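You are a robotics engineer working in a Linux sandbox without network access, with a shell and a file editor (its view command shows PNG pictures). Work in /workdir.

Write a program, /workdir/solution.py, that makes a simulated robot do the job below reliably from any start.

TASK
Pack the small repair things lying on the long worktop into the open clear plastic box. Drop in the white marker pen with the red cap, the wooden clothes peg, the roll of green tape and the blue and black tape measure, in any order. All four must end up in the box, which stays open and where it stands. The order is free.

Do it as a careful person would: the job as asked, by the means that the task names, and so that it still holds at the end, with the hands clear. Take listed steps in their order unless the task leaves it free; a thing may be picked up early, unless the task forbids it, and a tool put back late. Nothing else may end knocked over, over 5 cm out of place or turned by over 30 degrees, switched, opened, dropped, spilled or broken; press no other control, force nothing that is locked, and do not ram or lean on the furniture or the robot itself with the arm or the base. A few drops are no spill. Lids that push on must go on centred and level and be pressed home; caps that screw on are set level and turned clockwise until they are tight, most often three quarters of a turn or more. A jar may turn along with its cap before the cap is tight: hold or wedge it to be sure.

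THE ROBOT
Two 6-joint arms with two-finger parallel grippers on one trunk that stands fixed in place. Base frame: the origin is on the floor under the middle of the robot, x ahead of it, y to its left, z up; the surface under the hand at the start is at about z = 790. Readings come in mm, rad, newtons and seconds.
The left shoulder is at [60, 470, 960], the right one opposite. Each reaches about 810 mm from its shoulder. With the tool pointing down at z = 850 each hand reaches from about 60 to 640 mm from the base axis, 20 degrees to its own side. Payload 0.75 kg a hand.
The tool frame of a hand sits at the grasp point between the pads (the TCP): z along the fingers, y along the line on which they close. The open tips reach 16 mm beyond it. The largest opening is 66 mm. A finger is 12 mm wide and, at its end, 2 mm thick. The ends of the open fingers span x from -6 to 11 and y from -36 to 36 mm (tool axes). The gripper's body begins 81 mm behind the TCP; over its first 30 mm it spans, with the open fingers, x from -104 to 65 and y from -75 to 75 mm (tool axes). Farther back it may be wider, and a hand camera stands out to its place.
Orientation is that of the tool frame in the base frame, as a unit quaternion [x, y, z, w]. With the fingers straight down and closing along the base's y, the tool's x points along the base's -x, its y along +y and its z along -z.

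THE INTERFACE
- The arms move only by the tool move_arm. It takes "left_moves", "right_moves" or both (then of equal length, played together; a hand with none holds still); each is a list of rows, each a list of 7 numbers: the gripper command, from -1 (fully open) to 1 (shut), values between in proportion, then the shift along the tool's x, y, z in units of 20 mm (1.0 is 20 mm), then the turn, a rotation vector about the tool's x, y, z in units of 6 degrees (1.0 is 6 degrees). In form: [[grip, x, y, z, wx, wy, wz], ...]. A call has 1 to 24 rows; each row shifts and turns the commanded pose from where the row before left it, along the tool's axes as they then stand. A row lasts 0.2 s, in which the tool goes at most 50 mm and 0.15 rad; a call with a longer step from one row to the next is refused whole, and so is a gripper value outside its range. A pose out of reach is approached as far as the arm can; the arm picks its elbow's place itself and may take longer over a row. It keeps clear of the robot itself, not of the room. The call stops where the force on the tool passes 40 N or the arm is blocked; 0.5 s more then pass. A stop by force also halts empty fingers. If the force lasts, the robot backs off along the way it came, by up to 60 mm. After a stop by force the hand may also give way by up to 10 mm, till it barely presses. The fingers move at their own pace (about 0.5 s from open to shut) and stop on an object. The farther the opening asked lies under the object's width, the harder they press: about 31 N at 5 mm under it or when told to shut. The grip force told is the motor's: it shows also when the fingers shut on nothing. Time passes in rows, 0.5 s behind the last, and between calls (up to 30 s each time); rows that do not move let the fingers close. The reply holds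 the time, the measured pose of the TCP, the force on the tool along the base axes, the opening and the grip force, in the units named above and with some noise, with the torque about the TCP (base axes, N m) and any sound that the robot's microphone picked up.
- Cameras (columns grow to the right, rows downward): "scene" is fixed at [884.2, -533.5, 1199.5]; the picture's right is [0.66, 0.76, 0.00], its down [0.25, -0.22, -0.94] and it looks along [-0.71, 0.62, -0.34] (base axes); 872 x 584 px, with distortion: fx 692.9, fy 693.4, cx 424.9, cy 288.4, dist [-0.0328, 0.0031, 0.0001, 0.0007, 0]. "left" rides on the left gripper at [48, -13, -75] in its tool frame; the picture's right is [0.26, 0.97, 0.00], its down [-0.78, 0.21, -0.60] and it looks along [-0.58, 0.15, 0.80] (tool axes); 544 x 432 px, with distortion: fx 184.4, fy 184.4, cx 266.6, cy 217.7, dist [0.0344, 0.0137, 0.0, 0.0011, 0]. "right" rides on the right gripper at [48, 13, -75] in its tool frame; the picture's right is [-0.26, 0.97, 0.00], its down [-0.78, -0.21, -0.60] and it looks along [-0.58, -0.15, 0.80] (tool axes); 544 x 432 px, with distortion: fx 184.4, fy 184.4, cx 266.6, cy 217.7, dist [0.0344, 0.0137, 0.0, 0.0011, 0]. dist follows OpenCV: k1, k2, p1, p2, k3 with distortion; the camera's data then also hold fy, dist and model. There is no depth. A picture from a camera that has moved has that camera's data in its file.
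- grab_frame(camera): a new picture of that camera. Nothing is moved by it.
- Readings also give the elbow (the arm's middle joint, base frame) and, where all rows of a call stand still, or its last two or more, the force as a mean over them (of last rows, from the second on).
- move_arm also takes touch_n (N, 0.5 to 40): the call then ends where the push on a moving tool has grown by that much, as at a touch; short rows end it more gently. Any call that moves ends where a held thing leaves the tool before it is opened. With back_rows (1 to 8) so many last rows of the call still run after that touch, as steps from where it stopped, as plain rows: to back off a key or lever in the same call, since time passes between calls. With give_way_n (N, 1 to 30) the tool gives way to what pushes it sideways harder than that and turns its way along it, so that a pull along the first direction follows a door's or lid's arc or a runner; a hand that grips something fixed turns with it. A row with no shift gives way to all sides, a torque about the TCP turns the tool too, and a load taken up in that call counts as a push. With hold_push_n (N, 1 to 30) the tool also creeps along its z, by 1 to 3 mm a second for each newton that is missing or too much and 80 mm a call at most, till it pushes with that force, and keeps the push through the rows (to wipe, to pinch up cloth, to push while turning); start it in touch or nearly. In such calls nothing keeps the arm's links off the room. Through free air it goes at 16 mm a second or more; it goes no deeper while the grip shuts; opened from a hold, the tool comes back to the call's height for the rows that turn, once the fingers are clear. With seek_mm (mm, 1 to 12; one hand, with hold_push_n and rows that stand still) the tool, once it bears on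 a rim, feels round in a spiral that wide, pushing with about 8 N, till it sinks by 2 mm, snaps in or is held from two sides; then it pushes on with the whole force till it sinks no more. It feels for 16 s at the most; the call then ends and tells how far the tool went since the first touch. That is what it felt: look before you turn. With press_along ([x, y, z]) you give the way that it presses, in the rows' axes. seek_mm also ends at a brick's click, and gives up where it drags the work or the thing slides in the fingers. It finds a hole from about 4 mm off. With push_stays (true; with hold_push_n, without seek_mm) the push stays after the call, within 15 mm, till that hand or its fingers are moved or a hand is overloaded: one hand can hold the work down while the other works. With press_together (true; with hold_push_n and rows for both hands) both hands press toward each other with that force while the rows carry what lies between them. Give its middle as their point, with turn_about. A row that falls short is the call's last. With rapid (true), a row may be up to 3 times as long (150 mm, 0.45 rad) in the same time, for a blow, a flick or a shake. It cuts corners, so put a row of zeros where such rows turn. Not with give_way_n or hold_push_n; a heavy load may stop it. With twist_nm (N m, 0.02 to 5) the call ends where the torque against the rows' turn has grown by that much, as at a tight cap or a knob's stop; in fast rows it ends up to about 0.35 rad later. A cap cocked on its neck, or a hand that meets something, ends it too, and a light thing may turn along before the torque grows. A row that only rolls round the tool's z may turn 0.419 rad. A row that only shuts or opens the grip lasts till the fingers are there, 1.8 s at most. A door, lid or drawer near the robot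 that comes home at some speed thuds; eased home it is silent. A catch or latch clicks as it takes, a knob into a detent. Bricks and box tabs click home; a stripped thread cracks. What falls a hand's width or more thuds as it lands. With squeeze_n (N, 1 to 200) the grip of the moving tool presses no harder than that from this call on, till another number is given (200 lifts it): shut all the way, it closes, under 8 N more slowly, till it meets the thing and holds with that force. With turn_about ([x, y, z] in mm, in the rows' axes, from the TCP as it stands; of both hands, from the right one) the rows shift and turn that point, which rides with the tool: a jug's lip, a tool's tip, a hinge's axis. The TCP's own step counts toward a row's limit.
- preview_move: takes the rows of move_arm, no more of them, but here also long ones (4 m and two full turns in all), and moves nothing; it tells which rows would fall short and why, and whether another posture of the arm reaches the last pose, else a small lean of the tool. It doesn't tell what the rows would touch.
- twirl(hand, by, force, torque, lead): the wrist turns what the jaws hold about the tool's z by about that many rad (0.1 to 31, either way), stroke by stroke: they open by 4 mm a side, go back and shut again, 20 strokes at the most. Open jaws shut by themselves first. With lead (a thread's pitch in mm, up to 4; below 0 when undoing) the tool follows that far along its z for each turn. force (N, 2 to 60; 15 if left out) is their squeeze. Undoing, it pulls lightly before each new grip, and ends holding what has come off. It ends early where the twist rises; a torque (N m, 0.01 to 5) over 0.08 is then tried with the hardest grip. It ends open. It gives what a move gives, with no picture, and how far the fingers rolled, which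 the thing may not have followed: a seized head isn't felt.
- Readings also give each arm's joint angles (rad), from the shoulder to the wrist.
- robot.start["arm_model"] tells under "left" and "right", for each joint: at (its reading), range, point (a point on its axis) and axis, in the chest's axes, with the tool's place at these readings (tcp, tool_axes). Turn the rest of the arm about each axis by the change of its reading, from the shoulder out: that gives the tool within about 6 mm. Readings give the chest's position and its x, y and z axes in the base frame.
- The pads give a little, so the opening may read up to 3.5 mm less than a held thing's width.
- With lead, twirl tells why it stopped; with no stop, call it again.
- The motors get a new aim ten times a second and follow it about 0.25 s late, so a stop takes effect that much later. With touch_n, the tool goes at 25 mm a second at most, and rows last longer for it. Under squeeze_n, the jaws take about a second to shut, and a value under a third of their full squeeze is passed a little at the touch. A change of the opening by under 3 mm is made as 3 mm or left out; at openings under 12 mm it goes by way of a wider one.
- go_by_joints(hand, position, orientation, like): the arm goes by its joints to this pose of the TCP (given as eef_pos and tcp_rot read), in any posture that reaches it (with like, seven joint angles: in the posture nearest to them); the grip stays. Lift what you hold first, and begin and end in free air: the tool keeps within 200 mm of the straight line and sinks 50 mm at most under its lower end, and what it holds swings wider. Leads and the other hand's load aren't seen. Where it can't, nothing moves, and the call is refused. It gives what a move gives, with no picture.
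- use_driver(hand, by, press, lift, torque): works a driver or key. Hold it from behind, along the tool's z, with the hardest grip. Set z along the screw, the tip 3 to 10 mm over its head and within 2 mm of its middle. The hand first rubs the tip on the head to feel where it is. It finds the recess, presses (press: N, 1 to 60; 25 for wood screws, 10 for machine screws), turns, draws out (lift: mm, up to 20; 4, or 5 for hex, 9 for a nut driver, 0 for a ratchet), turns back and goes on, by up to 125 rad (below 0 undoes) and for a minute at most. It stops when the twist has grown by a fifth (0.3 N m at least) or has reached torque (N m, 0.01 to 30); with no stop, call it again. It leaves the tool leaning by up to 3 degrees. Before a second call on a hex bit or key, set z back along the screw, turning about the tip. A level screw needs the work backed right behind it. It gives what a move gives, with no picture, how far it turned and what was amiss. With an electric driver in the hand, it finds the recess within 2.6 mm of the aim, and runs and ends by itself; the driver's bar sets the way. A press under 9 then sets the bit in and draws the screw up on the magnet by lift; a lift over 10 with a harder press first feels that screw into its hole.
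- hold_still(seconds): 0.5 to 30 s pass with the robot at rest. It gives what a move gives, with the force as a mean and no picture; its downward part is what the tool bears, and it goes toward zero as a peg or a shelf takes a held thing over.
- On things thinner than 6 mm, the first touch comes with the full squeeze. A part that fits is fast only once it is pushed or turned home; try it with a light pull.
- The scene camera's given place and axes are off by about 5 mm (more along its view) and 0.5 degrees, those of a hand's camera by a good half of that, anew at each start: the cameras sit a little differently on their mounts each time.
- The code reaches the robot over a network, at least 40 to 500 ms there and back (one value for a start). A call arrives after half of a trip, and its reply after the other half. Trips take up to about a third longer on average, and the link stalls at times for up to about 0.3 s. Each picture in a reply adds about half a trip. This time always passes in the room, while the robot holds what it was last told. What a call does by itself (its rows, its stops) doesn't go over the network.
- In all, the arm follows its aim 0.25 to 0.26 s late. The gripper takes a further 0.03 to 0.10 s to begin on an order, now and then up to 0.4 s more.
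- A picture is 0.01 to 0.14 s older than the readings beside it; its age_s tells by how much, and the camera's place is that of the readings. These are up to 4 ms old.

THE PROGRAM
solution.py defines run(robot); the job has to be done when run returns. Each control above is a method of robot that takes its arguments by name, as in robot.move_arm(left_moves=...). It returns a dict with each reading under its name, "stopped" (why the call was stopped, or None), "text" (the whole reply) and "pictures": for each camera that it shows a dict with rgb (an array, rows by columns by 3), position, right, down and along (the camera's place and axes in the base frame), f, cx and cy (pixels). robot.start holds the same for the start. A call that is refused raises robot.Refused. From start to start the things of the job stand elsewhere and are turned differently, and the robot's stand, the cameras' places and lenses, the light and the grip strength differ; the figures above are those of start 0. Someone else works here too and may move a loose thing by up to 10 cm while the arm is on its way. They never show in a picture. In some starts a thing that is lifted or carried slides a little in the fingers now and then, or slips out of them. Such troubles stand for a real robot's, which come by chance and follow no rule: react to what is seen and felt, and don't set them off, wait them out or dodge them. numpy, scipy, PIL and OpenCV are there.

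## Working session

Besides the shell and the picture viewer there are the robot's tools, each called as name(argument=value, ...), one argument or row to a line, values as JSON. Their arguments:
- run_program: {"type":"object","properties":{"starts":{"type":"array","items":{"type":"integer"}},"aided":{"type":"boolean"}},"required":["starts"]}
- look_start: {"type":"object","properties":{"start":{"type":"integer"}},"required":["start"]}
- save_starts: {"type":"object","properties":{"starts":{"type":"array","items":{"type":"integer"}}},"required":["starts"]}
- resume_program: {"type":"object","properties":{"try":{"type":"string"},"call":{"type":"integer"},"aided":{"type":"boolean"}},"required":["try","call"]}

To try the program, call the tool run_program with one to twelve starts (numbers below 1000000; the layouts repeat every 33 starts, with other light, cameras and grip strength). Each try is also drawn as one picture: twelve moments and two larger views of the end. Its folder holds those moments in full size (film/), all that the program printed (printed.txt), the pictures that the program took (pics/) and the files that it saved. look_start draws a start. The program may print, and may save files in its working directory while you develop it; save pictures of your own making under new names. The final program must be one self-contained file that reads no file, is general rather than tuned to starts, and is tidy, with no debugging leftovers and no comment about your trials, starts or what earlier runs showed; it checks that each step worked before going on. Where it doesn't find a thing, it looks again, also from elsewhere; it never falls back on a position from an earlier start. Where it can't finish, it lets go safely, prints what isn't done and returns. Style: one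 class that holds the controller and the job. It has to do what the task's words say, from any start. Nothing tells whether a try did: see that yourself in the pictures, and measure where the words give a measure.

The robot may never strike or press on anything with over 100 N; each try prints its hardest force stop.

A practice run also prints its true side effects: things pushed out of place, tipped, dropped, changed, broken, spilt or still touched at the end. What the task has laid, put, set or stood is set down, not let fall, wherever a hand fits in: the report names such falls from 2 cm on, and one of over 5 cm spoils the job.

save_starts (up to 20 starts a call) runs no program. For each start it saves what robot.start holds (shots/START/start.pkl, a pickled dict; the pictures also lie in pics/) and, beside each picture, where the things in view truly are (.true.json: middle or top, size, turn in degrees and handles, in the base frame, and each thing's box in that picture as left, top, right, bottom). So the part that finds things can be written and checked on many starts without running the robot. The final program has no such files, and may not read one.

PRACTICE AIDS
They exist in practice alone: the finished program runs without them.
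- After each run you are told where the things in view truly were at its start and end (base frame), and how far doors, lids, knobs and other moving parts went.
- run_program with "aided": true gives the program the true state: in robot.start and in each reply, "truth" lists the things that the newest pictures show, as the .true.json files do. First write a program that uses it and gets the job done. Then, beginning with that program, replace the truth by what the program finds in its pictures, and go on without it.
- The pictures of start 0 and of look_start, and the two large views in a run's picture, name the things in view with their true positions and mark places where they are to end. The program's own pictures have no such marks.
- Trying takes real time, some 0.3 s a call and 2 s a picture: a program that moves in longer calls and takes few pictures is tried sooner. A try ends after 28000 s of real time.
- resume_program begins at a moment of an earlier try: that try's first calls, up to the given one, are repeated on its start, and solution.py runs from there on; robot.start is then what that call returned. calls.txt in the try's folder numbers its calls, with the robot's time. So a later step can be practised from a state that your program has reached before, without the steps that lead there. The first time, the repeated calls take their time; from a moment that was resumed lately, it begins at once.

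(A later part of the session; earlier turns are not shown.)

```bash
cd /workdir; ls; wc -l src/*.py; cat src/e_ctrl.py
```

```text
__pycache__
ana1.py
b1.py
bd.py
dev.py
ed.py
ev.py
f1.py
f2.py
f3.py
fb.py
fm.py
ft.py
h1.py
lg.py
m2.py
m3.py
mk.sh
mont.py
pics
pl.py
pl2.py
q1.py
q2.py
q3.py
runs
sh1.py
shots
sol.py
solution.py
src
src_old1
src_old2
start0
t1.py
t2.py
t3.py
t4.py
t5.py
t6.py
t7.py
tab.py
tab2.py
tr.sh
v
vis.py
wrap.py
x1.py
  123 src/a_geom.py
  187 src/b_map.py
  310 src/c_see.py
  159 src/d_plan.py
  479 src/e_ctrl.py
 1258 total
# ------------------------------------------------------------------------------------------ the job

THINGS = (ROLL, MEASURE, PEG, MARKER)  # packed in this order, they lie lowest
SURVEY = [(275, 310, 0.0), (430, 300, 0.26), (450, 140, 0.55), (400, 60, 0.3), (275, 80, 0.0)]  # x, y, lean
CARRY = TABLE + 90  # things are carried just over the box and the tape measure
SWINGS = np.array([0, -0.25, 0.25, -0.5, 0.5])  # how far a held thing may have turned between the pads
RELAY_COST = 20.0  # of passing a thing to the other hand by way of the worktop
WORST_COST = 150.0  # no plan that costs more is carried out
ATTEMPTS = 5  # for each thing


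class Packer:
    """The controller of both arms, and the job.  A step that fails raises RuntimeError."""

    def __init__(self, robot):
        self.robot, self.reading = robot, robot.start
        self.arms, self.map, self.front, self.worktop = {}, None, None, None
        self.poses = {}  # by name: where the box and the things were last seen
        self.unseen = set()  # the names of things that were let go in the box but are hidden there
        self.held, self.relays = None, []
        for hand, side in SIDE.items():
            tool = self.read_tool(hand)
            shoulder = np.array([60.0, 470.0 * side, 960.0])
            camera = make_view(robot.start["pictures"][hand], (1, 1)).pose
            # aim: the commanded angles.  A joint stops short of them by sag + play * way, where way is
            # the sign of its last motion.  The true angles and place are the read ones plus bias and shift.
            self.arms[hand] = Record(shoulder=shoulder, aim=backward(shoulder, tool), grip=-1.0,
                                     sag=np.zeros(6), play=PLAY, way=np.zeros(6),
                                     bias=np.zeros(6), shift=np.zeros(3), mount=inverse(tool) @ camera)

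    # ---- moving

    def read_tool(self, hand):
        return pose(self.reading[hand + "_eef_pos"], Rotation.from_quat(self.reading[hand + "_tcp_rot"]).as_matrix())

    def read_angles(self, hand):
        return backward(self.arms[hand].shoulder, self.read_tool(hand), 1.0)

    def width(self, hand):
        return float(self.reading[hand + "_width"])

    def tool(self, hand):
        """The true pose of the tool."""
        arm = self.arms[hand]
        return forward(arm.shoulder + arm.shift, self.read_angles(hand) + arm.bias)

    def rows_to(self, hand, goal, step):
        """The rows that take the tool along a straight line to a true pose, leading each joint past its play."""
        arm = self.arms[hand]
        shoulder = arm.shoulder + arm.shift
        start, first, last = self.tool(hand), self.read_angles(hand) + arm.bias, backward(shoulder, goal)
        travel = (goal - start)[:3, 3]
        count = int(max(np.linalg.norm(travel) / step, np.abs(last - first)[3:].sum() / 0.11)) + 1
        rows, before, lead = [], first, arm.aim - first
        for share in np.arange(1, count + 1) / count:
            rotation = forward(shoulder, first + share * (last - first))[:3, :3]
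            angles = backward(shoulder, pose(start[:3, 3] + share * travel, rotation))
            turning = np.abs(angles - before) > 0.002
            arm.way = np.where(turning, np.sign(angles - before), arm.way)
            lead = np.where(turning, arm.sag + arm.play * arm.way - arm.bias, lead)
            rows += rows_between(forward(arm.shoulder, arm.aim), forward(arm.shoulder, angles + lead), arm.grip)
            arm.aim, before = angles + lead, np.where(turning, angles, before)
        return rows

    def settle(self, hand):
        for _ in range(5):
            before = self.read_tool(hand)
            self.reading = self.robot.hold_still(seconds=0.5)
            if np.linalg.norm((self.read_tool(hand) - before)[:3, 3]) < 4:
                break

    def move(self, hand, goal, step=30.0):
        """Move the tool to a true pose and let it come to rest; how far it ends from there."""
        arm = self.arms[hand]
        first, way = self.read_angles(hand), arm.way
        rows, stopped = self.rows_to(hand, goal, step), False
        while rows and not stopped:
            self.reading, rows = self.robot.move_arm(**{hand + "_moves": rows[:24]}), rows[24:]
            stopped = self.reading["stopped"] or any("out of reach" in key for key in self.reading)
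        if stopped:
            arm.aim = self.read_angles(hand)
        self.settle(hand)
        if not stopped:
            self.learn_play(hand, first, way)
        return np.linalg.norm((self.tool(hand) - goal)[:3, 3])

    def learn_play(self, hand, first, way):
        """Take the sag and the play of the joints from where a move left them."""
        arm, angles = self.arms[hand], self.read_angles(hand)
        lag, turned = arm.aim - angles, (angles - first) * arm.way
        reversed_on_the_spot = (arm.way == -way) & (turned > 0.003) & (np.abs(angles - first)[1:3].max() < 0.2)
        surprise = (lag - arm.sag) * arm.way - arm.play
        arm.play = np.clip(arm.play + 0.3 * surprise * reversed_on_the_spot, 0.4 * PLAY, 1.7 * PLAY)
        arm.sag = np.where(np.abs(turned) > 0.003, lag - arm.play * arm.way, arm.sag)

    def move_exactly(self, hand, goal):
        """Move slowly, and correct once if need be; how far the tool ends from the goal."""
        error = self.move(hand, goal, 14)
        return self.move(hand, goal, 14) if 2.5 < error < 14 else error

    def set_width(self, hand, width):
        arm = self.arms[hand]
        arm.grip = float(np.clip(1 - width / 33, -1, 1))
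        self.reading = self.robot.move_arm(**{hand + "_moves": [[arm.grip, 0, 0, 0, 0, 0, 0]]})

    def lifted(self, hand, tool, bottom=CARRY):
        """The tool pose, raised till neither the fingers nor what they hold are under this height."""
        points = FINGERTIP[None]
        if self.held and self.held.hand == hand:
            points = np.vstack([points, apply(inverse(self.held.grip), self.held.thing.skin)])
        return raised(tool, excess(bottom, apply(tool, points)[:, 2].min()))

    def rise(self, hand):
        tool = self.tool(hand)
        if (self.lifted(hand, tool) - tool)[2, 3] > 8:
            self.move(hand, self.lifted(hand, tool), 20)

    def park(self, hand):
        rest = pointing_down((290, 380 * SIDE[hand], 1040))
        if np.linalg.norm((rest - self.tool(hand))[:3, 3]) > 50:
            self.rise(hand)
            self.move(hand, rest)

    def travel(self, hand, goal):
        """Take the tool over everything in the way to above the goal."""
        self.park(OTHER[hand])
        self.rise(hand)
        self.move(hand, self.lifted(hand, goal), 22 if self.held else 30)

    # ---- looking

    def picture(self, camera, slack):
        return make_view(self.robot.grab_frame(camera=camera)["pictures"][camera], slack)

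    def learn_offsets(self, hand, view, angles):
        """Explain a located view by offsets of the wrist's joints and a shift of the whole arm."""
        arm = self.arms[hand]
        tool = view.pose @ inverse(arm.mount)
        arm.bias[3:] = (wrist_angles(angles, tool[:3, :3]) - angles[3:] + np.pi) % (2 * np.pi) - np.pi
        arm.shift = (tool - forward(arm.shoulder, angles + arm.bias))[:3, 3]

    def on_worktop(self, view):
        """The view less the floor and the drawers before the worktop."""
        return masked(view, footprint(view)[0] > self.front + 3)

    def look(self, hand):
        """Take a picture, and learn from it where the hand truly is if the map allows."""
        arm = self.arms[hand]
        view = self.picture(hand, (6, 0.04))
        view.pose = view.guess = self.tool(hand) @ arm.mount
        mask_fingers(view, arm.mount, self.width(hand))
        if locate(view, self.map):
            self.learn_offsets(hand, view, self.read_angles(hand))
        view.colours = colours(view)
        return self.on_worktop(view)

    def viewpoints(self, hand):
        """Lead the hand through the poses from which it overlooks its half of the worktop."""
        for x, y, lean in SURVEY:
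            self.travel(hand, pointing_down((x, SIDE[hand] * y, 1010), 0, lean))
            yield

    def survey(self):
        """Picture the worktop with all cameras, calibrate those of the hands and build the map."""
        for hand in SIDE:
            self.park(hand)
        views, latest = [self.picture("scene", (6, 0.009))], {}
        for hand, arm in self.arms.items():
            taken = [(self.picture(hand, (5, 0.07)), self.tool(hand)) for _ in self.viewpoints(hand)]
            arm.mount = calibrate([view for view, _ in taken], arm.mount, self.width(hand))
            for view, tool in taken:
                view.pose = view.guess = tool @ arm.mount
                mask_fingers(view, arm.mount, self.width(hand))
                views.append(view)
            latest[hand] = views[-1], self.read_angles(hand)
        self.map = build_map(views)
        for hand in SIDE:
            self.learn_offsets(hand, *latest[hand])
        for view in views:
            view.colours = colours(view)
        self.front = front_edge(views[1:])
        ahead, aside = MAP[::2, ::2, 0] - self.front, MAP[::2, ::2, 1]
        self.worktop = (ahead > 5) & (ahead < 380) & (np.abs(aside) < 460)
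        return [self.on_worktop(view) for view in views]

    def clear_view(self, hand):
        """Raise the hand and, if it is empty, open its fingers out of the camera's way."""
        self.rise(hand)
        if self.arms[hand].grip > -1 and not (self.held and self.held.hand == hand):
            self.set_width(hand, 66)

    def tour(self):
        """Fresh views of the whole worktop."""
        for hand in SIDE:
            self.clear_view(hand)
        return [self.look(hand) for hand in SIDE for _ in self.viewpoints(hand)]

    def look_closely(self, frame, first="left"):
        """Views from as steeply above this pose as each hand gets, if it gets near at all."""
        views = []
        for hand in (first, OTHER[first]):
            shoulder = self.arms[hand].shoulder
            x, y = frame[:2, 3] - shoulder[:2]
            if np.hypot(x, y) > 760:
                continue
            self.clear_view(hand)
            tools = pointing_down((*frame[:2, 3], TABLE + 25), np.arctan2(y, x), np.arange(0, 0.7, 0.05))
            for aside in (50, -50):
                choices = tools @ pose((-28, aside, -165))
                too_far = excess(np.linalg.norm(wrist_offset(shoulder, choices), axis=1), REACH - 15)
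                self.travel(hand, choices[too_far.argmin()])
                views.append(self.past_load(hand, self.look(hand)))
        return views

    def past_load(self, hand, view):
        """The view less what the hand holds."""
        if self.held and self.held.hand == hand:
            return without(view, self.held.thing, self.tool(hand) @ inverse(self.held.grip), 9)
        return view

    # ---- keeping track

    def note(self, thing, frame):
        """Keep a new pose; what lies in the box goes along with it."""
        if thing is BOX and BOX.name in self.poses:
            old = self.poses[BOX.name]
            if frame[:3, 0] @ old[:3, 0] < 0:
                frame = frame @ pose(rotation=turn(2, np.pi))
            for content in list(filter(self.packed, THINGS)):
                self.poses[content.name] = frame @ inverse(old) @ self.poses[content.name]
        if thing is MARKER or thing is PEG:
            x, y, z = frame[:3, 0]
            frame = pose(frame[:3, 3], attitude(np.arctan2(y, x), -np.arcsin(z)))
        self.poses[thing.name] = frame
        self.unseen.discard(thing.name)

    def packed(self, thing):
        """Whether the thing was last seen inside the box's walls, with its middle under the rim."""
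        if thing.name not in self.poses or BOX.name not in self.poses:
            return False
        x, y, z = (inverse(self.poses[BOX.name]) @ self.poses[thing.name])[:3, 3]
        return z < RIM - 2 and cavity(x, y, RIM) < 0

    def obstacles(self, thing):
        return [(other, self.poses[other.name]) for other in (BOX, *THINGS)
                if other is not thing and other.name in self.poses]

    def beside_box(self, views):
        return [without(view, BOX, self.poses[BOX.name]) for view in views] if BOX.name in self.poses else views

    def find_box(self, near_to, first="left"):
        """Look closely for the box about this pose; gives the views, or None if it isn't there."""
        views = self.look_closely(near_to, first)
        frame, score = best_fit([fit(BOX, views, near_to, (4, 4, 0, 0, 0, 0.08)),
                                 find_resting(BOX, views, self.worktop & around(near_to, 150))])
        if score < BOX.sure:
            return None
        self.note(BOX, frame)
        return views if apart(BOX, frame, near_to) < 50 else self.find_box(frame, first)

    def take_stock(self, views):
        """Find the box and the things beside it in views of the whole worktop; look closer where in doubt."""
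        self.find_box(find_resting(BOX, views, self.worktop)[0])
        views = self.beside_box(views)
        for thing in THINGS:
            if self.packed(thing) and thing.name not in self.unseen:
                continue
            frame, score = find_resting(thing, views, self.worktop)
            if self.packed(thing):
                self.search(thing, [frame] if score > thing.sure - 0.1 else [])
            elif score > thing.sure + 0.1:
                self.note(thing, frame)
            else:
                self.search(thing, [frame, self.poses.pop(thing.name, None), self.poses.get(BOX.name)])

    def search(self, thing, places):
        """Look closely at these places, one after the other, till the thing is found."""
        for place in (place for place in places if place is not None):
            views = self.look_closely(place)
            frame, score = find_resting(thing, self.beside_box(views), self.worktop & around(place, 200))
            if score < thing.sure and place is self.poses.get(BOX.name):
                frame, score = find_raised(thing, views, around(place, 80))
            if score >= thing.sure:
                return self.note(thing, frame)

    def refind(self, thing, view):
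        """The pose of a thing that someone may have moved a little, and its score."""
        old = self.poses[thing.name]
        frame, score = fit(thing, [view], old, (4, 4, 0, 0, 0, 0.08 * (thing is not ROLL)))
        if thing is BOX or score < thing.sure + 0.1:
            elsewhere, rival = find_resting(thing, [view], self.worktop & around(old, 140), 2)
            if rival > score + 0.06:
                return elsewhere, rival
        return frame, score

    # ---- handling

    def choose(self, thing):
        """The best way to take a thing: the grip, the hand, and whether it goes on by the other hand."""
        frame, box, obstacles = self.poses[thing.name], self.poses[BOX.name], self.obstacles(thing)
        spans = {hand: np.linalg.norm(frame[:2, 3] - arm.shoulder[:2]) for hand, arm in self.arms.items()}
        plans = [Record(hand=hand, relay=False, **vars(plan_grip(self.arms[hand], thing, frame, obstacles, box)))
                 for hand in SIDE if spans[hand] <= max(740, min(spans.values()))]
        best = min(plans, key=lambda plan: plan.cost)
        if best.cost > RELAY_COST + 10 and self.relays.count(thing.name) < 2:
            other = self.arms[OTHER[best.hand]]
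            handy = pose((*other.shoulder[:2] + (320, 130 * SIDE[best.hand]), TABLE + thing.rest))
            inside = [(content, at) for content, at in obstacles if content is BOX or self.packed(content)]
            relay = Record(hand=best.hand, relay=True, **vars(plan_grip(self.arms[best.hand], thing, frame, obstacles)))
            relay.cost += RELAY_COST + plan_grip(other, thing, handy, inside, box).cost
            plans.append(relay)
        return min(plans, key=lambda plan: plan.cost)

    def pick(self, thing, plan):
        """Take the thing, checking on the way down that it still lies there; False if it has moved."""
        hand, grip = plan.hand, plan.grip
        self.rise(hand)
        self.set_width(hand, plan.gap)
        self.travel(hand, self.poses[thing.name] @ grip)
        views = []
        for height in (26, 0):
            views.append(self.look(hand))
            frame, score = self.refind(thing, views[-1])
            if score < thing.sure - 0.06:
                raise RuntimeError(f"the {thing.name} is no longer where it was")
            if apart(thing, frame, self.poses[thing.name]) > 12:
                self.note(thing, frame)
                return False
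            spread = (2, 2, 0, 0, 0, 0.04 * (thing is not ROLL))
            self.note(thing, fit(thing, views, self.poses[thing.name], spread)[0])
            self.move_exactly(hand, raised(self.poses[thing.name] @ grip, height))
        self.set_width(hand, 0)
        if abs(self.width(hand) - thing.width) > 6:
            self.let_go(hand, plan.gap)
            raise RuntimeError(f"the fingers missed the {thing.name}")
        # The closing fingers centre the thing; along their other two axes it stays where it was.
        off = (inverse(grip) @ inverse(self.poses.pop(thing.name)) @ self.tool(hand))[:3, 3] * (1, 0, 1)
        self.held = Record(hand=hand, thing=thing, width=self.width(hand), grip=plan.hold @ pose(off))
        self.rise(hand)
        self.check_hold()
        return True

    def check_hold(self):
        """Feel that the thing is still held and see whether it has slid in the fingers; gives the rest of the view."""
        hand, thing = self.held.hand, self.held.thing
        if self.width(hand) < 0.5 * self.held.width:
            self.poses[thing.name], self.held = raised(self.tool(hand), RIM), None
            raise RuntimeError(f"the {thing.name} slipped out of the fingers")
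        view = self.look(hand)
        tool = self.tool(hand)
        old = tool @ inverse(self.held.grip)
        frame, score = best_fit(fit(thing, [view], tool @ swing @ inverse(self.held.grip), (4, 0, 3, 0, 0.06, 0), tool[:3, :3])
                                for swing in pose(FINGERTIP) @ pose(rotation=turn(1, SWINGS)) @ pose(-FINGERTIP))
        if score > thing.sure - 0.1 and has_moved(thing, [view], old, frame, score):
            self.held.grip = inverse(frame) @ tool
        return self.past_load(hand, view)

    def lower(self, goal):
        """Take the held thing straight down till the tool has this pose; False if something is in the way."""
        hand = self.held.hand
        top = (self.lifted(hand, goal, TABLE + RIM + 10) - goal)[2, 3]
        for height in (top, 14) if top > 24 else (14,):
            if self.move_exactly(hand, raised(goal, height)) > 12:
                return False
            self.look(hand)
        return self.move(hand, goal, 8) < 14

    def let_go(self, hand, width):
        self.set_width(hand, width)
        self.held = None
        self.move(hand, raised(self.tool(hand) @ pose((0, 0, -20)), 12), 10)
        self.rise(hand)

    def set_down(self):
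        """Set the held thing down on a free part of the worktop that both arms reach."""
        hand, thing = self.held.hand, self.held.thing
        starts = [(x, y, TABLE + thing.rest + 1.5, yaw, 0, 0) for x in self.front + np.array([70, 140])
                  for y in (-150, -75, 0, 75, 150) for yaw in np.arange(4) * np.pi / 2]

        def cost(places):
            return table_cost(self.arms[hand], self.arms[OTHER[hand]], thing, self.held.grip, places,
                              self.obstacles(thing), self.front)

        place, _ = best_of(cost, starts, (20, 20, 1, 0.3, 0.02, 0.05))
        self.travel(hand, place_pose(np.eye(4), place, self.held.grip) @ self.held.grip)
        self.check_hold()
        place, _ = minimise(cost, place, (3, 3, 1, 0.03, 0.02, 0.03))
        self.lower(place_pose(np.eye(4), place, self.held.grip) @ self.held.grip)
        self.relays.append(thing.name)
        frame = self.tool(hand) @ inverse(self.held.grip)
        self.let_go(hand, thing.width + 2 * RELEASE)
        self.search(thing, [frame])

    def put_in(self):
        """Carry the held thing into the box and let it go there; gives its pose then, or None if it can't."""
        hand, thing = self.held.hand, self.held.thing
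        for _ in range(4):
            box, grip = self.poses[BOX.name], self.held.grip
            place, cost = best_of(lambda places: box_cost(self.arms[hand], thing, grip, box, places, self.obstacles(thing)),
                                  box_starts(thing), PLACE_SPREAD)
            if cost > WORST_COST:
                break
            goal = raised(place_pose(box, place, grip), thing.fall) @ grip
            self.travel(hand, goal)
            view = self.check_hold()
            if self.held.grip is not grip:
                continue
            if not has_moved(BOX, [view], box, *self.refind(BOX, view)) and self.lower(goal):
                frame = self.tool(hand) @ inverse(grip)
                self.let_go(hand, self.width(hand) + RELEASE + 1)
                return frame
            if not self.find_box(box, hand):
                break
        return None

    def inspect_box(self, hand, newest, release):
        """See how the things lie in the box, now that the newest was let go there."""
        views = self.find_box(self.poses[BOX.name], hand)
        if not views:
            raise RuntimeError("the box is no longer where it was")
        box = self.poses[BOX.name]
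        for thing in list(filter(self.packed, THINGS)):
            frame, score = fit(thing, views, self.poses[thing.name], (3, 5, 3, 0.1, 0.1, 0.1))
            if score > thing.sure:
                self.note(thing, frame)
        fallen = [raised(release, -newest.fall * share) for share in (0.3, 1, 1.7)]
        frame, score = best_fit([find_raised(newest, views, around(box, 70), fallen),
                                 find_resting(newest, self.beside_box(views), self.worktop & around(box, 200), 2)])
        if score > newest.sure - 0.1:
            self.note(newest, frame)
        else:
            self.note(newest, fallen[1])
            self.unseen.add(newest.name)

    def pack(self, thing):
        """Take the thing one step toward the box: into it, or to where the other hand can get it."""
        if BOX.name not in self.poses or thing.name not in self.poses:
            raise RuntimeError(f"the {thing.name if BOX.name in self.poses else BOX.name} wasn't found")
        plan = self.choose(thing)
        if plan.cost > WORST_COST:
            raise RuntimeError(f"there is no safe way to get the {thing.name} into the box")
        if not self.pick(thing, plan):
            return
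        release = None if plan.relay else self.put_in()
        if release is None:
            self.set_down()
        else:
            self.inspect_box(plan.hand, thing, release)

    def work(self):
        """Pack thing after thing, till each was seen in the box or at least isn't seen anywhere else."""
        self.take_stock(self.survey())
        tries, checked = {thing.name: 0 for thing in THINGS}, False
        while True:
            todo = [thing for thing in THINGS if not self.packed(thing) and tries[thing.name] < 2 * ATTEMPTS]
            if not todo and (checked or not self.unseen):
                return
            checked = not todo
            if todo:
                thing = min(todo, key=lambda thing: tries[thing.name] // ATTEMPTS)
                tries[thing.name] += 1
                try:
                    self.pack(thing)
                    continue
                except RuntimeError as reason:
                    print(f"Looking again: {reason}.")
                    tries[thing.name] += 1
            self.take_stock(self.tour())

    def run(self):
        self.work()
        for hand in SIDE:
            self.park(hand)
        missing = [thing.name for thing in THINGS if not self.packed(thing)]
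        print("Not in the box: " + ", ".join(missing) + "." if missing else "All four things are in the box.")


def run(robot):
    Packer(robot).run()
```

```bash
cd /workdir; cat src/a_geom.py; cat src/d_plan.py
```

```text
"""Pack the marker pen, the tape measure, the peg and the roll of tape into the clear box.

The pictures of both hands are tied together by the speckles of the worktop.  That map gives the
true pose of a hand in every later picture, whatever the soft joints read.  Things are found by
fitting coloured models to several pictures, and grips and places are searched for against
models of the gripper, the box and what already lies in it.

Lengths are in mm and angles in rad; poses are 4 x 4 matrices, single or stacked.
"""
from types import SimpleNamespace as Record

import cv2
import numpy as np
from scipy.spatial.transform import Rotation

TABLE = 790.0
SIDE = {"left": 1, "right": -1}
OTHER = {"left": "right", "right": "left"}

# ---------------------------------------------------------------------------------------- geometry


def pose(position=(0, 0, 0), rotation=np.eye(3)):
    position, rotation = np.asarray(position, float), np.asarray(rotation)
    out = np.zeros(np.broadcast_shapes(position.shape[:-1], rotation.shape[:-2]) + (4, 4))
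    out[..., :3, :3], out[..., :3, 3], out[..., 3, 3] = rotation, position, 1
    return out


def turn(axis, angle):
    """Rotations about the x (0), y (1) or z (2) axis."""
    i, j = (axis + 1) % 3, (axis + 2) % 3
    out = np.zeros(np.shape(angle) + (3, 3))
    out[..., axis, axis] = 1
    out[..., i, i] = out[..., j, j] = np.cos(angle)
    out[..., j, i] = np.sin(angle)
    out[..., i, j] = -out[..., j, i]
    return out


def attitude(yaw, pitch=0.0, roll=0.0):
    return turn(2, yaw) @ turn(1, pitch) @ turn(0, roll)


def rotation_vector(rotation):
    return Rotation.from_matrix(rotation).as_rotvec()


def inverse(frame):
    back = np.swapaxes(frame[..., :3, :3], -1, -2)
    return pose(-(back @ frame[..., :3, 3:])[..., 0], back)


def apply(frame, points):
    """Points (..., n, 3) of a frame, in the axes that the frame is given in."""
    frame = frame.astype(points.dtype)
    return points @ np.swapaxes(frame[..., :3, :3], -1, -2) + frame[..., None, :3, 3]


def raised(frame, height):
    return pose(np.multiply.outer(height, (0, 0, 1))) @ frame


def nudged(frame, step):
    """The frame shifted by step[:3] and turned in place by the rotation vector step[3:]."""
    return pose(frame[:3, 3] + step[..., :3], Rotation.from_rotvec(step[..., 3:]).as_matrix() @ frame[:3, :3])


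def grid(*axes):
    return np.stack(np.meshgrid(*axes, indexing="ij"), -1).reshape(-1, len(axes)).astype(np.float32)


def pointing_down(position, yaw=0.0, lean=0.0):
    """A tool pose with the camera on the robot's side and the fingers leaning away toward yaw."""
    return pose(position, attitude(yaw, np.pi - lean))


# -------------------------------------------------------------------------------------------- arms

UPPER_ARM, FOREARM, HAND = 305.9, 300.0, 199.7
PLAY = np.array([0.003, 0.018, 0.008, 0.002, 0.006, 0.006])  # how far friction holds each joint back


def forward(shoulder, angles):
    """The tool pose for the angles waist, shoulder, elbow, forearm roll, wrist pitch, wrist roll."""
    waist, upper, bend, twist, pitch, roll = angles
    rotation = attitude(waist, upper + bend) @ attitude(twist, pitch) @ turn(2, roll)
    links = UPPER_ARM * turn(1, upper)[:, 2] + FOREARM * turn(1, upper + bend)[:, 2]
    return pose(shoulder + turn(2, waist) @ links + HAND * rotation[:, 2], rotation)


def wrist_angles(angles, rotation):
    """The last three angles that give the tool this rotation behind the first three."""
    m = np.swapaxes(attitude(angles[0], angles[1] + angles[2]), -1, -2) @ rotation
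    return [np.arctan2(m[..., 1, 2], m[..., 0, 2]), np.arccos(np.clip(m[..., 2, 2], -1, 1)),
            np.arctan2(m[..., 2, 1], -m[..., 2, 0])]


def wrist_offset(shoulder, tool):
    return tool[..., :3, 3] - HAND * tool[..., :3, 2] - shoulder


def backward(shoulder, tool, straightest=0.91):
    """The angles that give this tool pose, with the elbow up and the cosine of its bend limited."""
    wrist = wrist_offset(shoulder, tool)
    span = np.linalg.norm(wrist, axis=-1)
    cosine = (span ** 2 - UPPER_ARM ** 2 - FOREARM ** 2) / (2 * UPPER_ARM * FOREARM)
    bend = np.arccos(np.clip(cosine, -1, straightest))
    upper = np.arccos(wrist[..., 2] / span) - np.arctan2(FOREARM * np.sin(bend), UPPER_ARM + FOREARM * np.cos(bend))
    angles = [np.arctan2(wrist[..., 1], wrist[..., 0]), upper, bend]
    return np.stack(angles + wrist_angles(angles, tool[..., :3, :3]), -1)


def rows_between(start, end, grip):
    """The rows of move_arm that lead from one commanded pose to the next."""
    step = inverse(start) @ end
    shift, spin = step[:3, 3], rotation_vector(step[:3, :3])
    count = int(max(np.linalg.norm(shift) / 48, np.linalg.norm(spin) / 0.145)) + 1
    return [[float(value) for value in
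             (grip, *Rotation.from_rotvec(-spin * k / count).apply(shift) / count / 20, *np.degrees(spin) / count / 6)]
            for k in range(count)]


# ---------------------------------------------------------------------------------------- planning

FINGERTIP = np.array([3.5, 0, 16])
CLUTTER_TOP = TABLE + 100  # how high the other things on the worktop may stand
REACH = 588.0  # from the shoulder to the wrist
RELEASE = 7.0  # how much wider the fingers open to let go in the box


def finger_points(width):
    """Points on the edges of both fingers, for one opening or a stack of them."""
    z = np.arange(16, -81, -4.0)
    back, front, thick = (np.interp(z, [-80, -60, -50, -40, -20, 0, 16], sizes) for sizes in (
        [-22, -22, -27, -27, -18, -9, -3], [22, 22, 25, 25, 20, 14, 10], [25, 25, 27, 26, 19, 9, 2]))
    edges = [np.column_stack([x, y, z])[:count] for x in (back, front) for y, count in ((thick, None), (0 * z, 7))]
    finger = np.vstack(edges) + np.multiply.outer(width, [[0, 0.5, 0]])
    return np.concatenate([finger, finger * (1, -1, 1)], -2).astype(np.float32)


BODY_POINTS = np.vstack([grid([-27, 0, 27], np.linspace(-76, 76, 7), [-78]), grid([45, 68], [-28, 0, 28], [-72]),
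                         grid([-104, -80, -55], [-25, 25], [-90]), grid([-104, 45], [-30, 30], [-130])])


def excess(value, limit=0.0):
    return np.maximum(value - limit, 0)


def clearance(points, obstacles):
    """How far each stack of points stays from the things, each of which counts down to the worktop."""
    least = np.full(points.shape[:-2], 99.0)
    for thing, frame in obstacles:
        lifted = points.copy()
        lifted[..., 2] = np.maximum(points[..., 2], frame[2, 3])
        least = np.minimum(least, distance(thing.solid, apply(inverse(frame), lifted)).min(-1))
    return least


def near(obstacles, frame, radius=230):
    return [(thing, other) for thing, other in obstacles if np.linalg.norm((other - frame)[:2, 3]) < radius]


def tool_cost(arm, tool, width, obstacles, lift):
    """The cost of a tool pose: reach (also when lifted), posture, and nearness to anything."""
    shoulder = arm.shoulder + arm.shift
    span = np.linalg.norm(wrist_offset(shoulder, raised(tool, lift)), axis=-1)
    twist, pitch, roll = np.abs(backward(shoulder, tool) - arm.bias).T[3:]
    lean = np.arccos(np.clip(-tool[:, 2, 2], -1, 1))
    cost = 0.5 * excess(span, REACH - 2) ** 2 + 12 * lean ** 2 + 100 * excess(lean, 0.6) + 0.6 * roll
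    cost += 300 * (excess(roll, 2.7) + excess(twist, 1.3) + excess(0.45, pitch) + excess(pitch, 2.0))
    fingers, body = apply(tool, finger_points(width)), apply(tool, BODY_POINTS)
    cost += 2 * excess(4.5, clearance(fingers, obstacles)) ** 2 + 4 * excess(TABLE + 1.5, fingers[..., 2].min(1)) ** 2
    cost += excess(9, clearance(body, obstacles)) ** 2 + excess(TABLE + 25, body[..., 2].min(1)) ** 2
    behind = body[..., 0] - tool[:, None, 0, 3] - 30
    return cost + 0.5 * excess(np.minimum(behind, CLUTTER_TOP - body[..., 2])).max(1)


def grip_pose(thing, grips, shut=False):
    """The tool in the thing's axes, before or after the fingers have shut and turned it square to them.

    A grip is: the spin about the thing's z, the shift along it, the height of the lowest fingertip
    corner over its middle, the tool's pitch, roll and skew against it, and the gap of the fingers.
    """
    spin, shift, height, pitch, roll, skew, gap = np.moveaxis(grips, -1, 0)
    height = height + 6.5 * np.abs(np.sin(pitch)) + gap / 2 * np.abs(np.sin(roll))
    askew = np.eye(3) if shut else attitude(skew, 0.0, roll)
    tips = pose(np.stack([shift, np.full_like(shift, thing.wall), height], -1), askew @ turn(1, np.pi + pitch))
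    return pose(rotation=turn(2, spin)) @ tips @ pose(-FINGERTIP)


def pick_cost(arm, thing, frame, grips, obstacles):
    low, high = np.transpose(thing.grips)
    off = (2 * grips[:, 1:] - low - high) / (high - low)
    tool, obstacles = frame @ grip_pose(thing, grips), near(obstacles, frame)
    squared = apply(tool @ inverse(grip_pose(thing, grips, True)), thing.skin[:30])
    return (tool_cost(arm, tool, grips[:, 6], obstacles + [(thing, frame)], 40)
            + excess(4, clearance(squared, obstacles)) ** 2
            + (off ** 2) @ (3, 1, 2, 12, 12, 5) + 60 * (excess(np.abs(off), 1) ** 2).sum(1))


def place_pose(base, places, grip):
    """The thing in the room, for places (x, y, z, the tool's yaw, pitch, roll) over the base."""
    unspin = turn(2, np.arctan2(grip[..., 0, 1], grip[..., 1, 1]))
    return base @ pose(places[..., :3], attitude(*np.moveaxis(places[..., 3:], -1, 0)) @ unspin)


def box_cost(arm, thing, grip, box, places, obstacles):
    """The cost of dropping the thing on a place in the box: low, clear of everything, leaving room for the rest."""
    frames = place_pose(box, places, grip)
    x, y, z, _, pitch, roll = places.T
    landed, obstacles = apply(frames, thing.skin), near(obstacles, box)
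    held = landed + np.float32([0, 0, thing.fall])
    cost = tool_cost(arm, raised(frames, thing.fall) @ grip, thing.width + RELEASE, obstacles,
                     excess(TABLE + RIM + 6, held[..., 2].min(1)))
    above = z - thing.lies
    cost += 0.3 * above + 0.7 * excess(above) + 0.3 * excess(above, 8) ** 2
    cost += 1.5 * excess(0.5, clearance(landed, obstacles)) ** 2
    for other, frame in obstacles:
        cost += excess(thing.berth if other is BOX else 5, clearance(held, [(other, frame)])) ** 2
    cost += 5 * excess(cavity(*np.moveaxis(apply(inverse(box), held)[..., :2], -1, 0), RIM).max(1), -3) ** 2
    if thing is ROLL:
        return cost + 180 * (pitch ** 2 + roll ** 2) + 3 * excess(39, np.abs(x))
    if thing is MEASURE:
        return cost + 180 * (pitch ** 2 + roll ** 2) + 0.5 * excess(33, np.abs(x)) + 1.5 * excess(8, np.abs(y))
    if thing is MARKER:
        return cost + 130 * pitch ** 2 + 15 * roll ** 2 + 0.15 * x ** 2
    return cost + 60 * pitch ** 2 + 20 * roll ** 2


def table_cost(arm, other, thing, grip, places, obstacles, front):
    """The cost of setting the thing down on the worktop where the other arm can take it."""
    frames = place_pose(np.eye(4), places, grip)
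    skin = apply(frames, thing.skin)
    cost = tool_cost(arm, frames @ grip, thing.width + 2 * RELEASE, obstacles, 40)
    cost += 0.05 * excess(40, clearance(skin, obstacles)) ** 2
    cost += 0.2 * excess(front + 25, skin[..., 0].min(1)) ** 2 + 0.2 * excess(skin[..., 0].max(1), front + 230) ** 2
    cost += 0.2 * excess(np.linalg.norm(places[:, :2] - other.shoulder[:2], axis=1), 520)
    cost += 8 * (skin[..., 2].min(1) - TABLE - 1.5) ** 2 + 2000 * places[:, 4] ** 2
    return cost + places[:, 5] ** 2 * (20 if thing is MARKER else 2000)


def best_of(cost, starts, spread):
    """Search briefly from each start, then thoroughly from the most promising."""
    for rounds, count, share in ((6, 84, 1.0), (24, 175, 0.6)):
        found = sorted((minimise(cost, start, np.multiply(spread, share), rounds, count) for start in starts),
                       key=lambda result: result[1])
        starts = [trial for trial, _ in found[:3]]
    return found[0]


PLACE_SPREAD = (8, 6, 8, 0.08, 0.08, 0.15)


def box_starts(thing):
    any_way = thing is ROLL or thing is PEG
    spots = [(x, y) for x in ((0,) if thing is MARKER else (-35, 35)) for y in ((0,) if any_way else (-14, 14))]
    yaws = np.arange(1, 12, 2) * np.pi / 6 if any_way else (0, np.pi)
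    return [(x, y, thing.lies + 3, yaw, 0, 0) for x, y in spots for yaw in yaws]


def plan_grip(arm, thing, frame, obstacles, box=None):
    """The arm's best grip on the thing and its cost; with a box, that of putting it in as well."""
    low, high = np.transpose(thing.grips)
    grips = [(spin, *(low + high) / 2) for spin in (np.arange(4) * np.pi / 2 if thing is ROLL else (0, np.pi))]
    spread = (0.4 * (thing is ROLL), *(high - low) / 3.5)

    def taking(trials):
        return pick_cost(arm, thing, frame, trials[:, :7], obstacles)

    def packing(trials):
        hold = grip_pose(thing, trials[:, :7], True)
        return taking(trials) + box_cost(arm, thing, hold, box, trials[:, 7:], obstacles)

    if box is None:
        trial, cost = best_of(taking, grips, spread)
    else:
        trial, cost = best_of(packing, [grip + place for grip in grips for place in box_starts(thing)],
                              spread + PLACE_SPREAD)
    return Record(grip=grip_pose(thing, trial[:7]), hold=grip_pose(thing, trial[:7], True), gap=min(trial[6], 66),
                  cost=cost)
```

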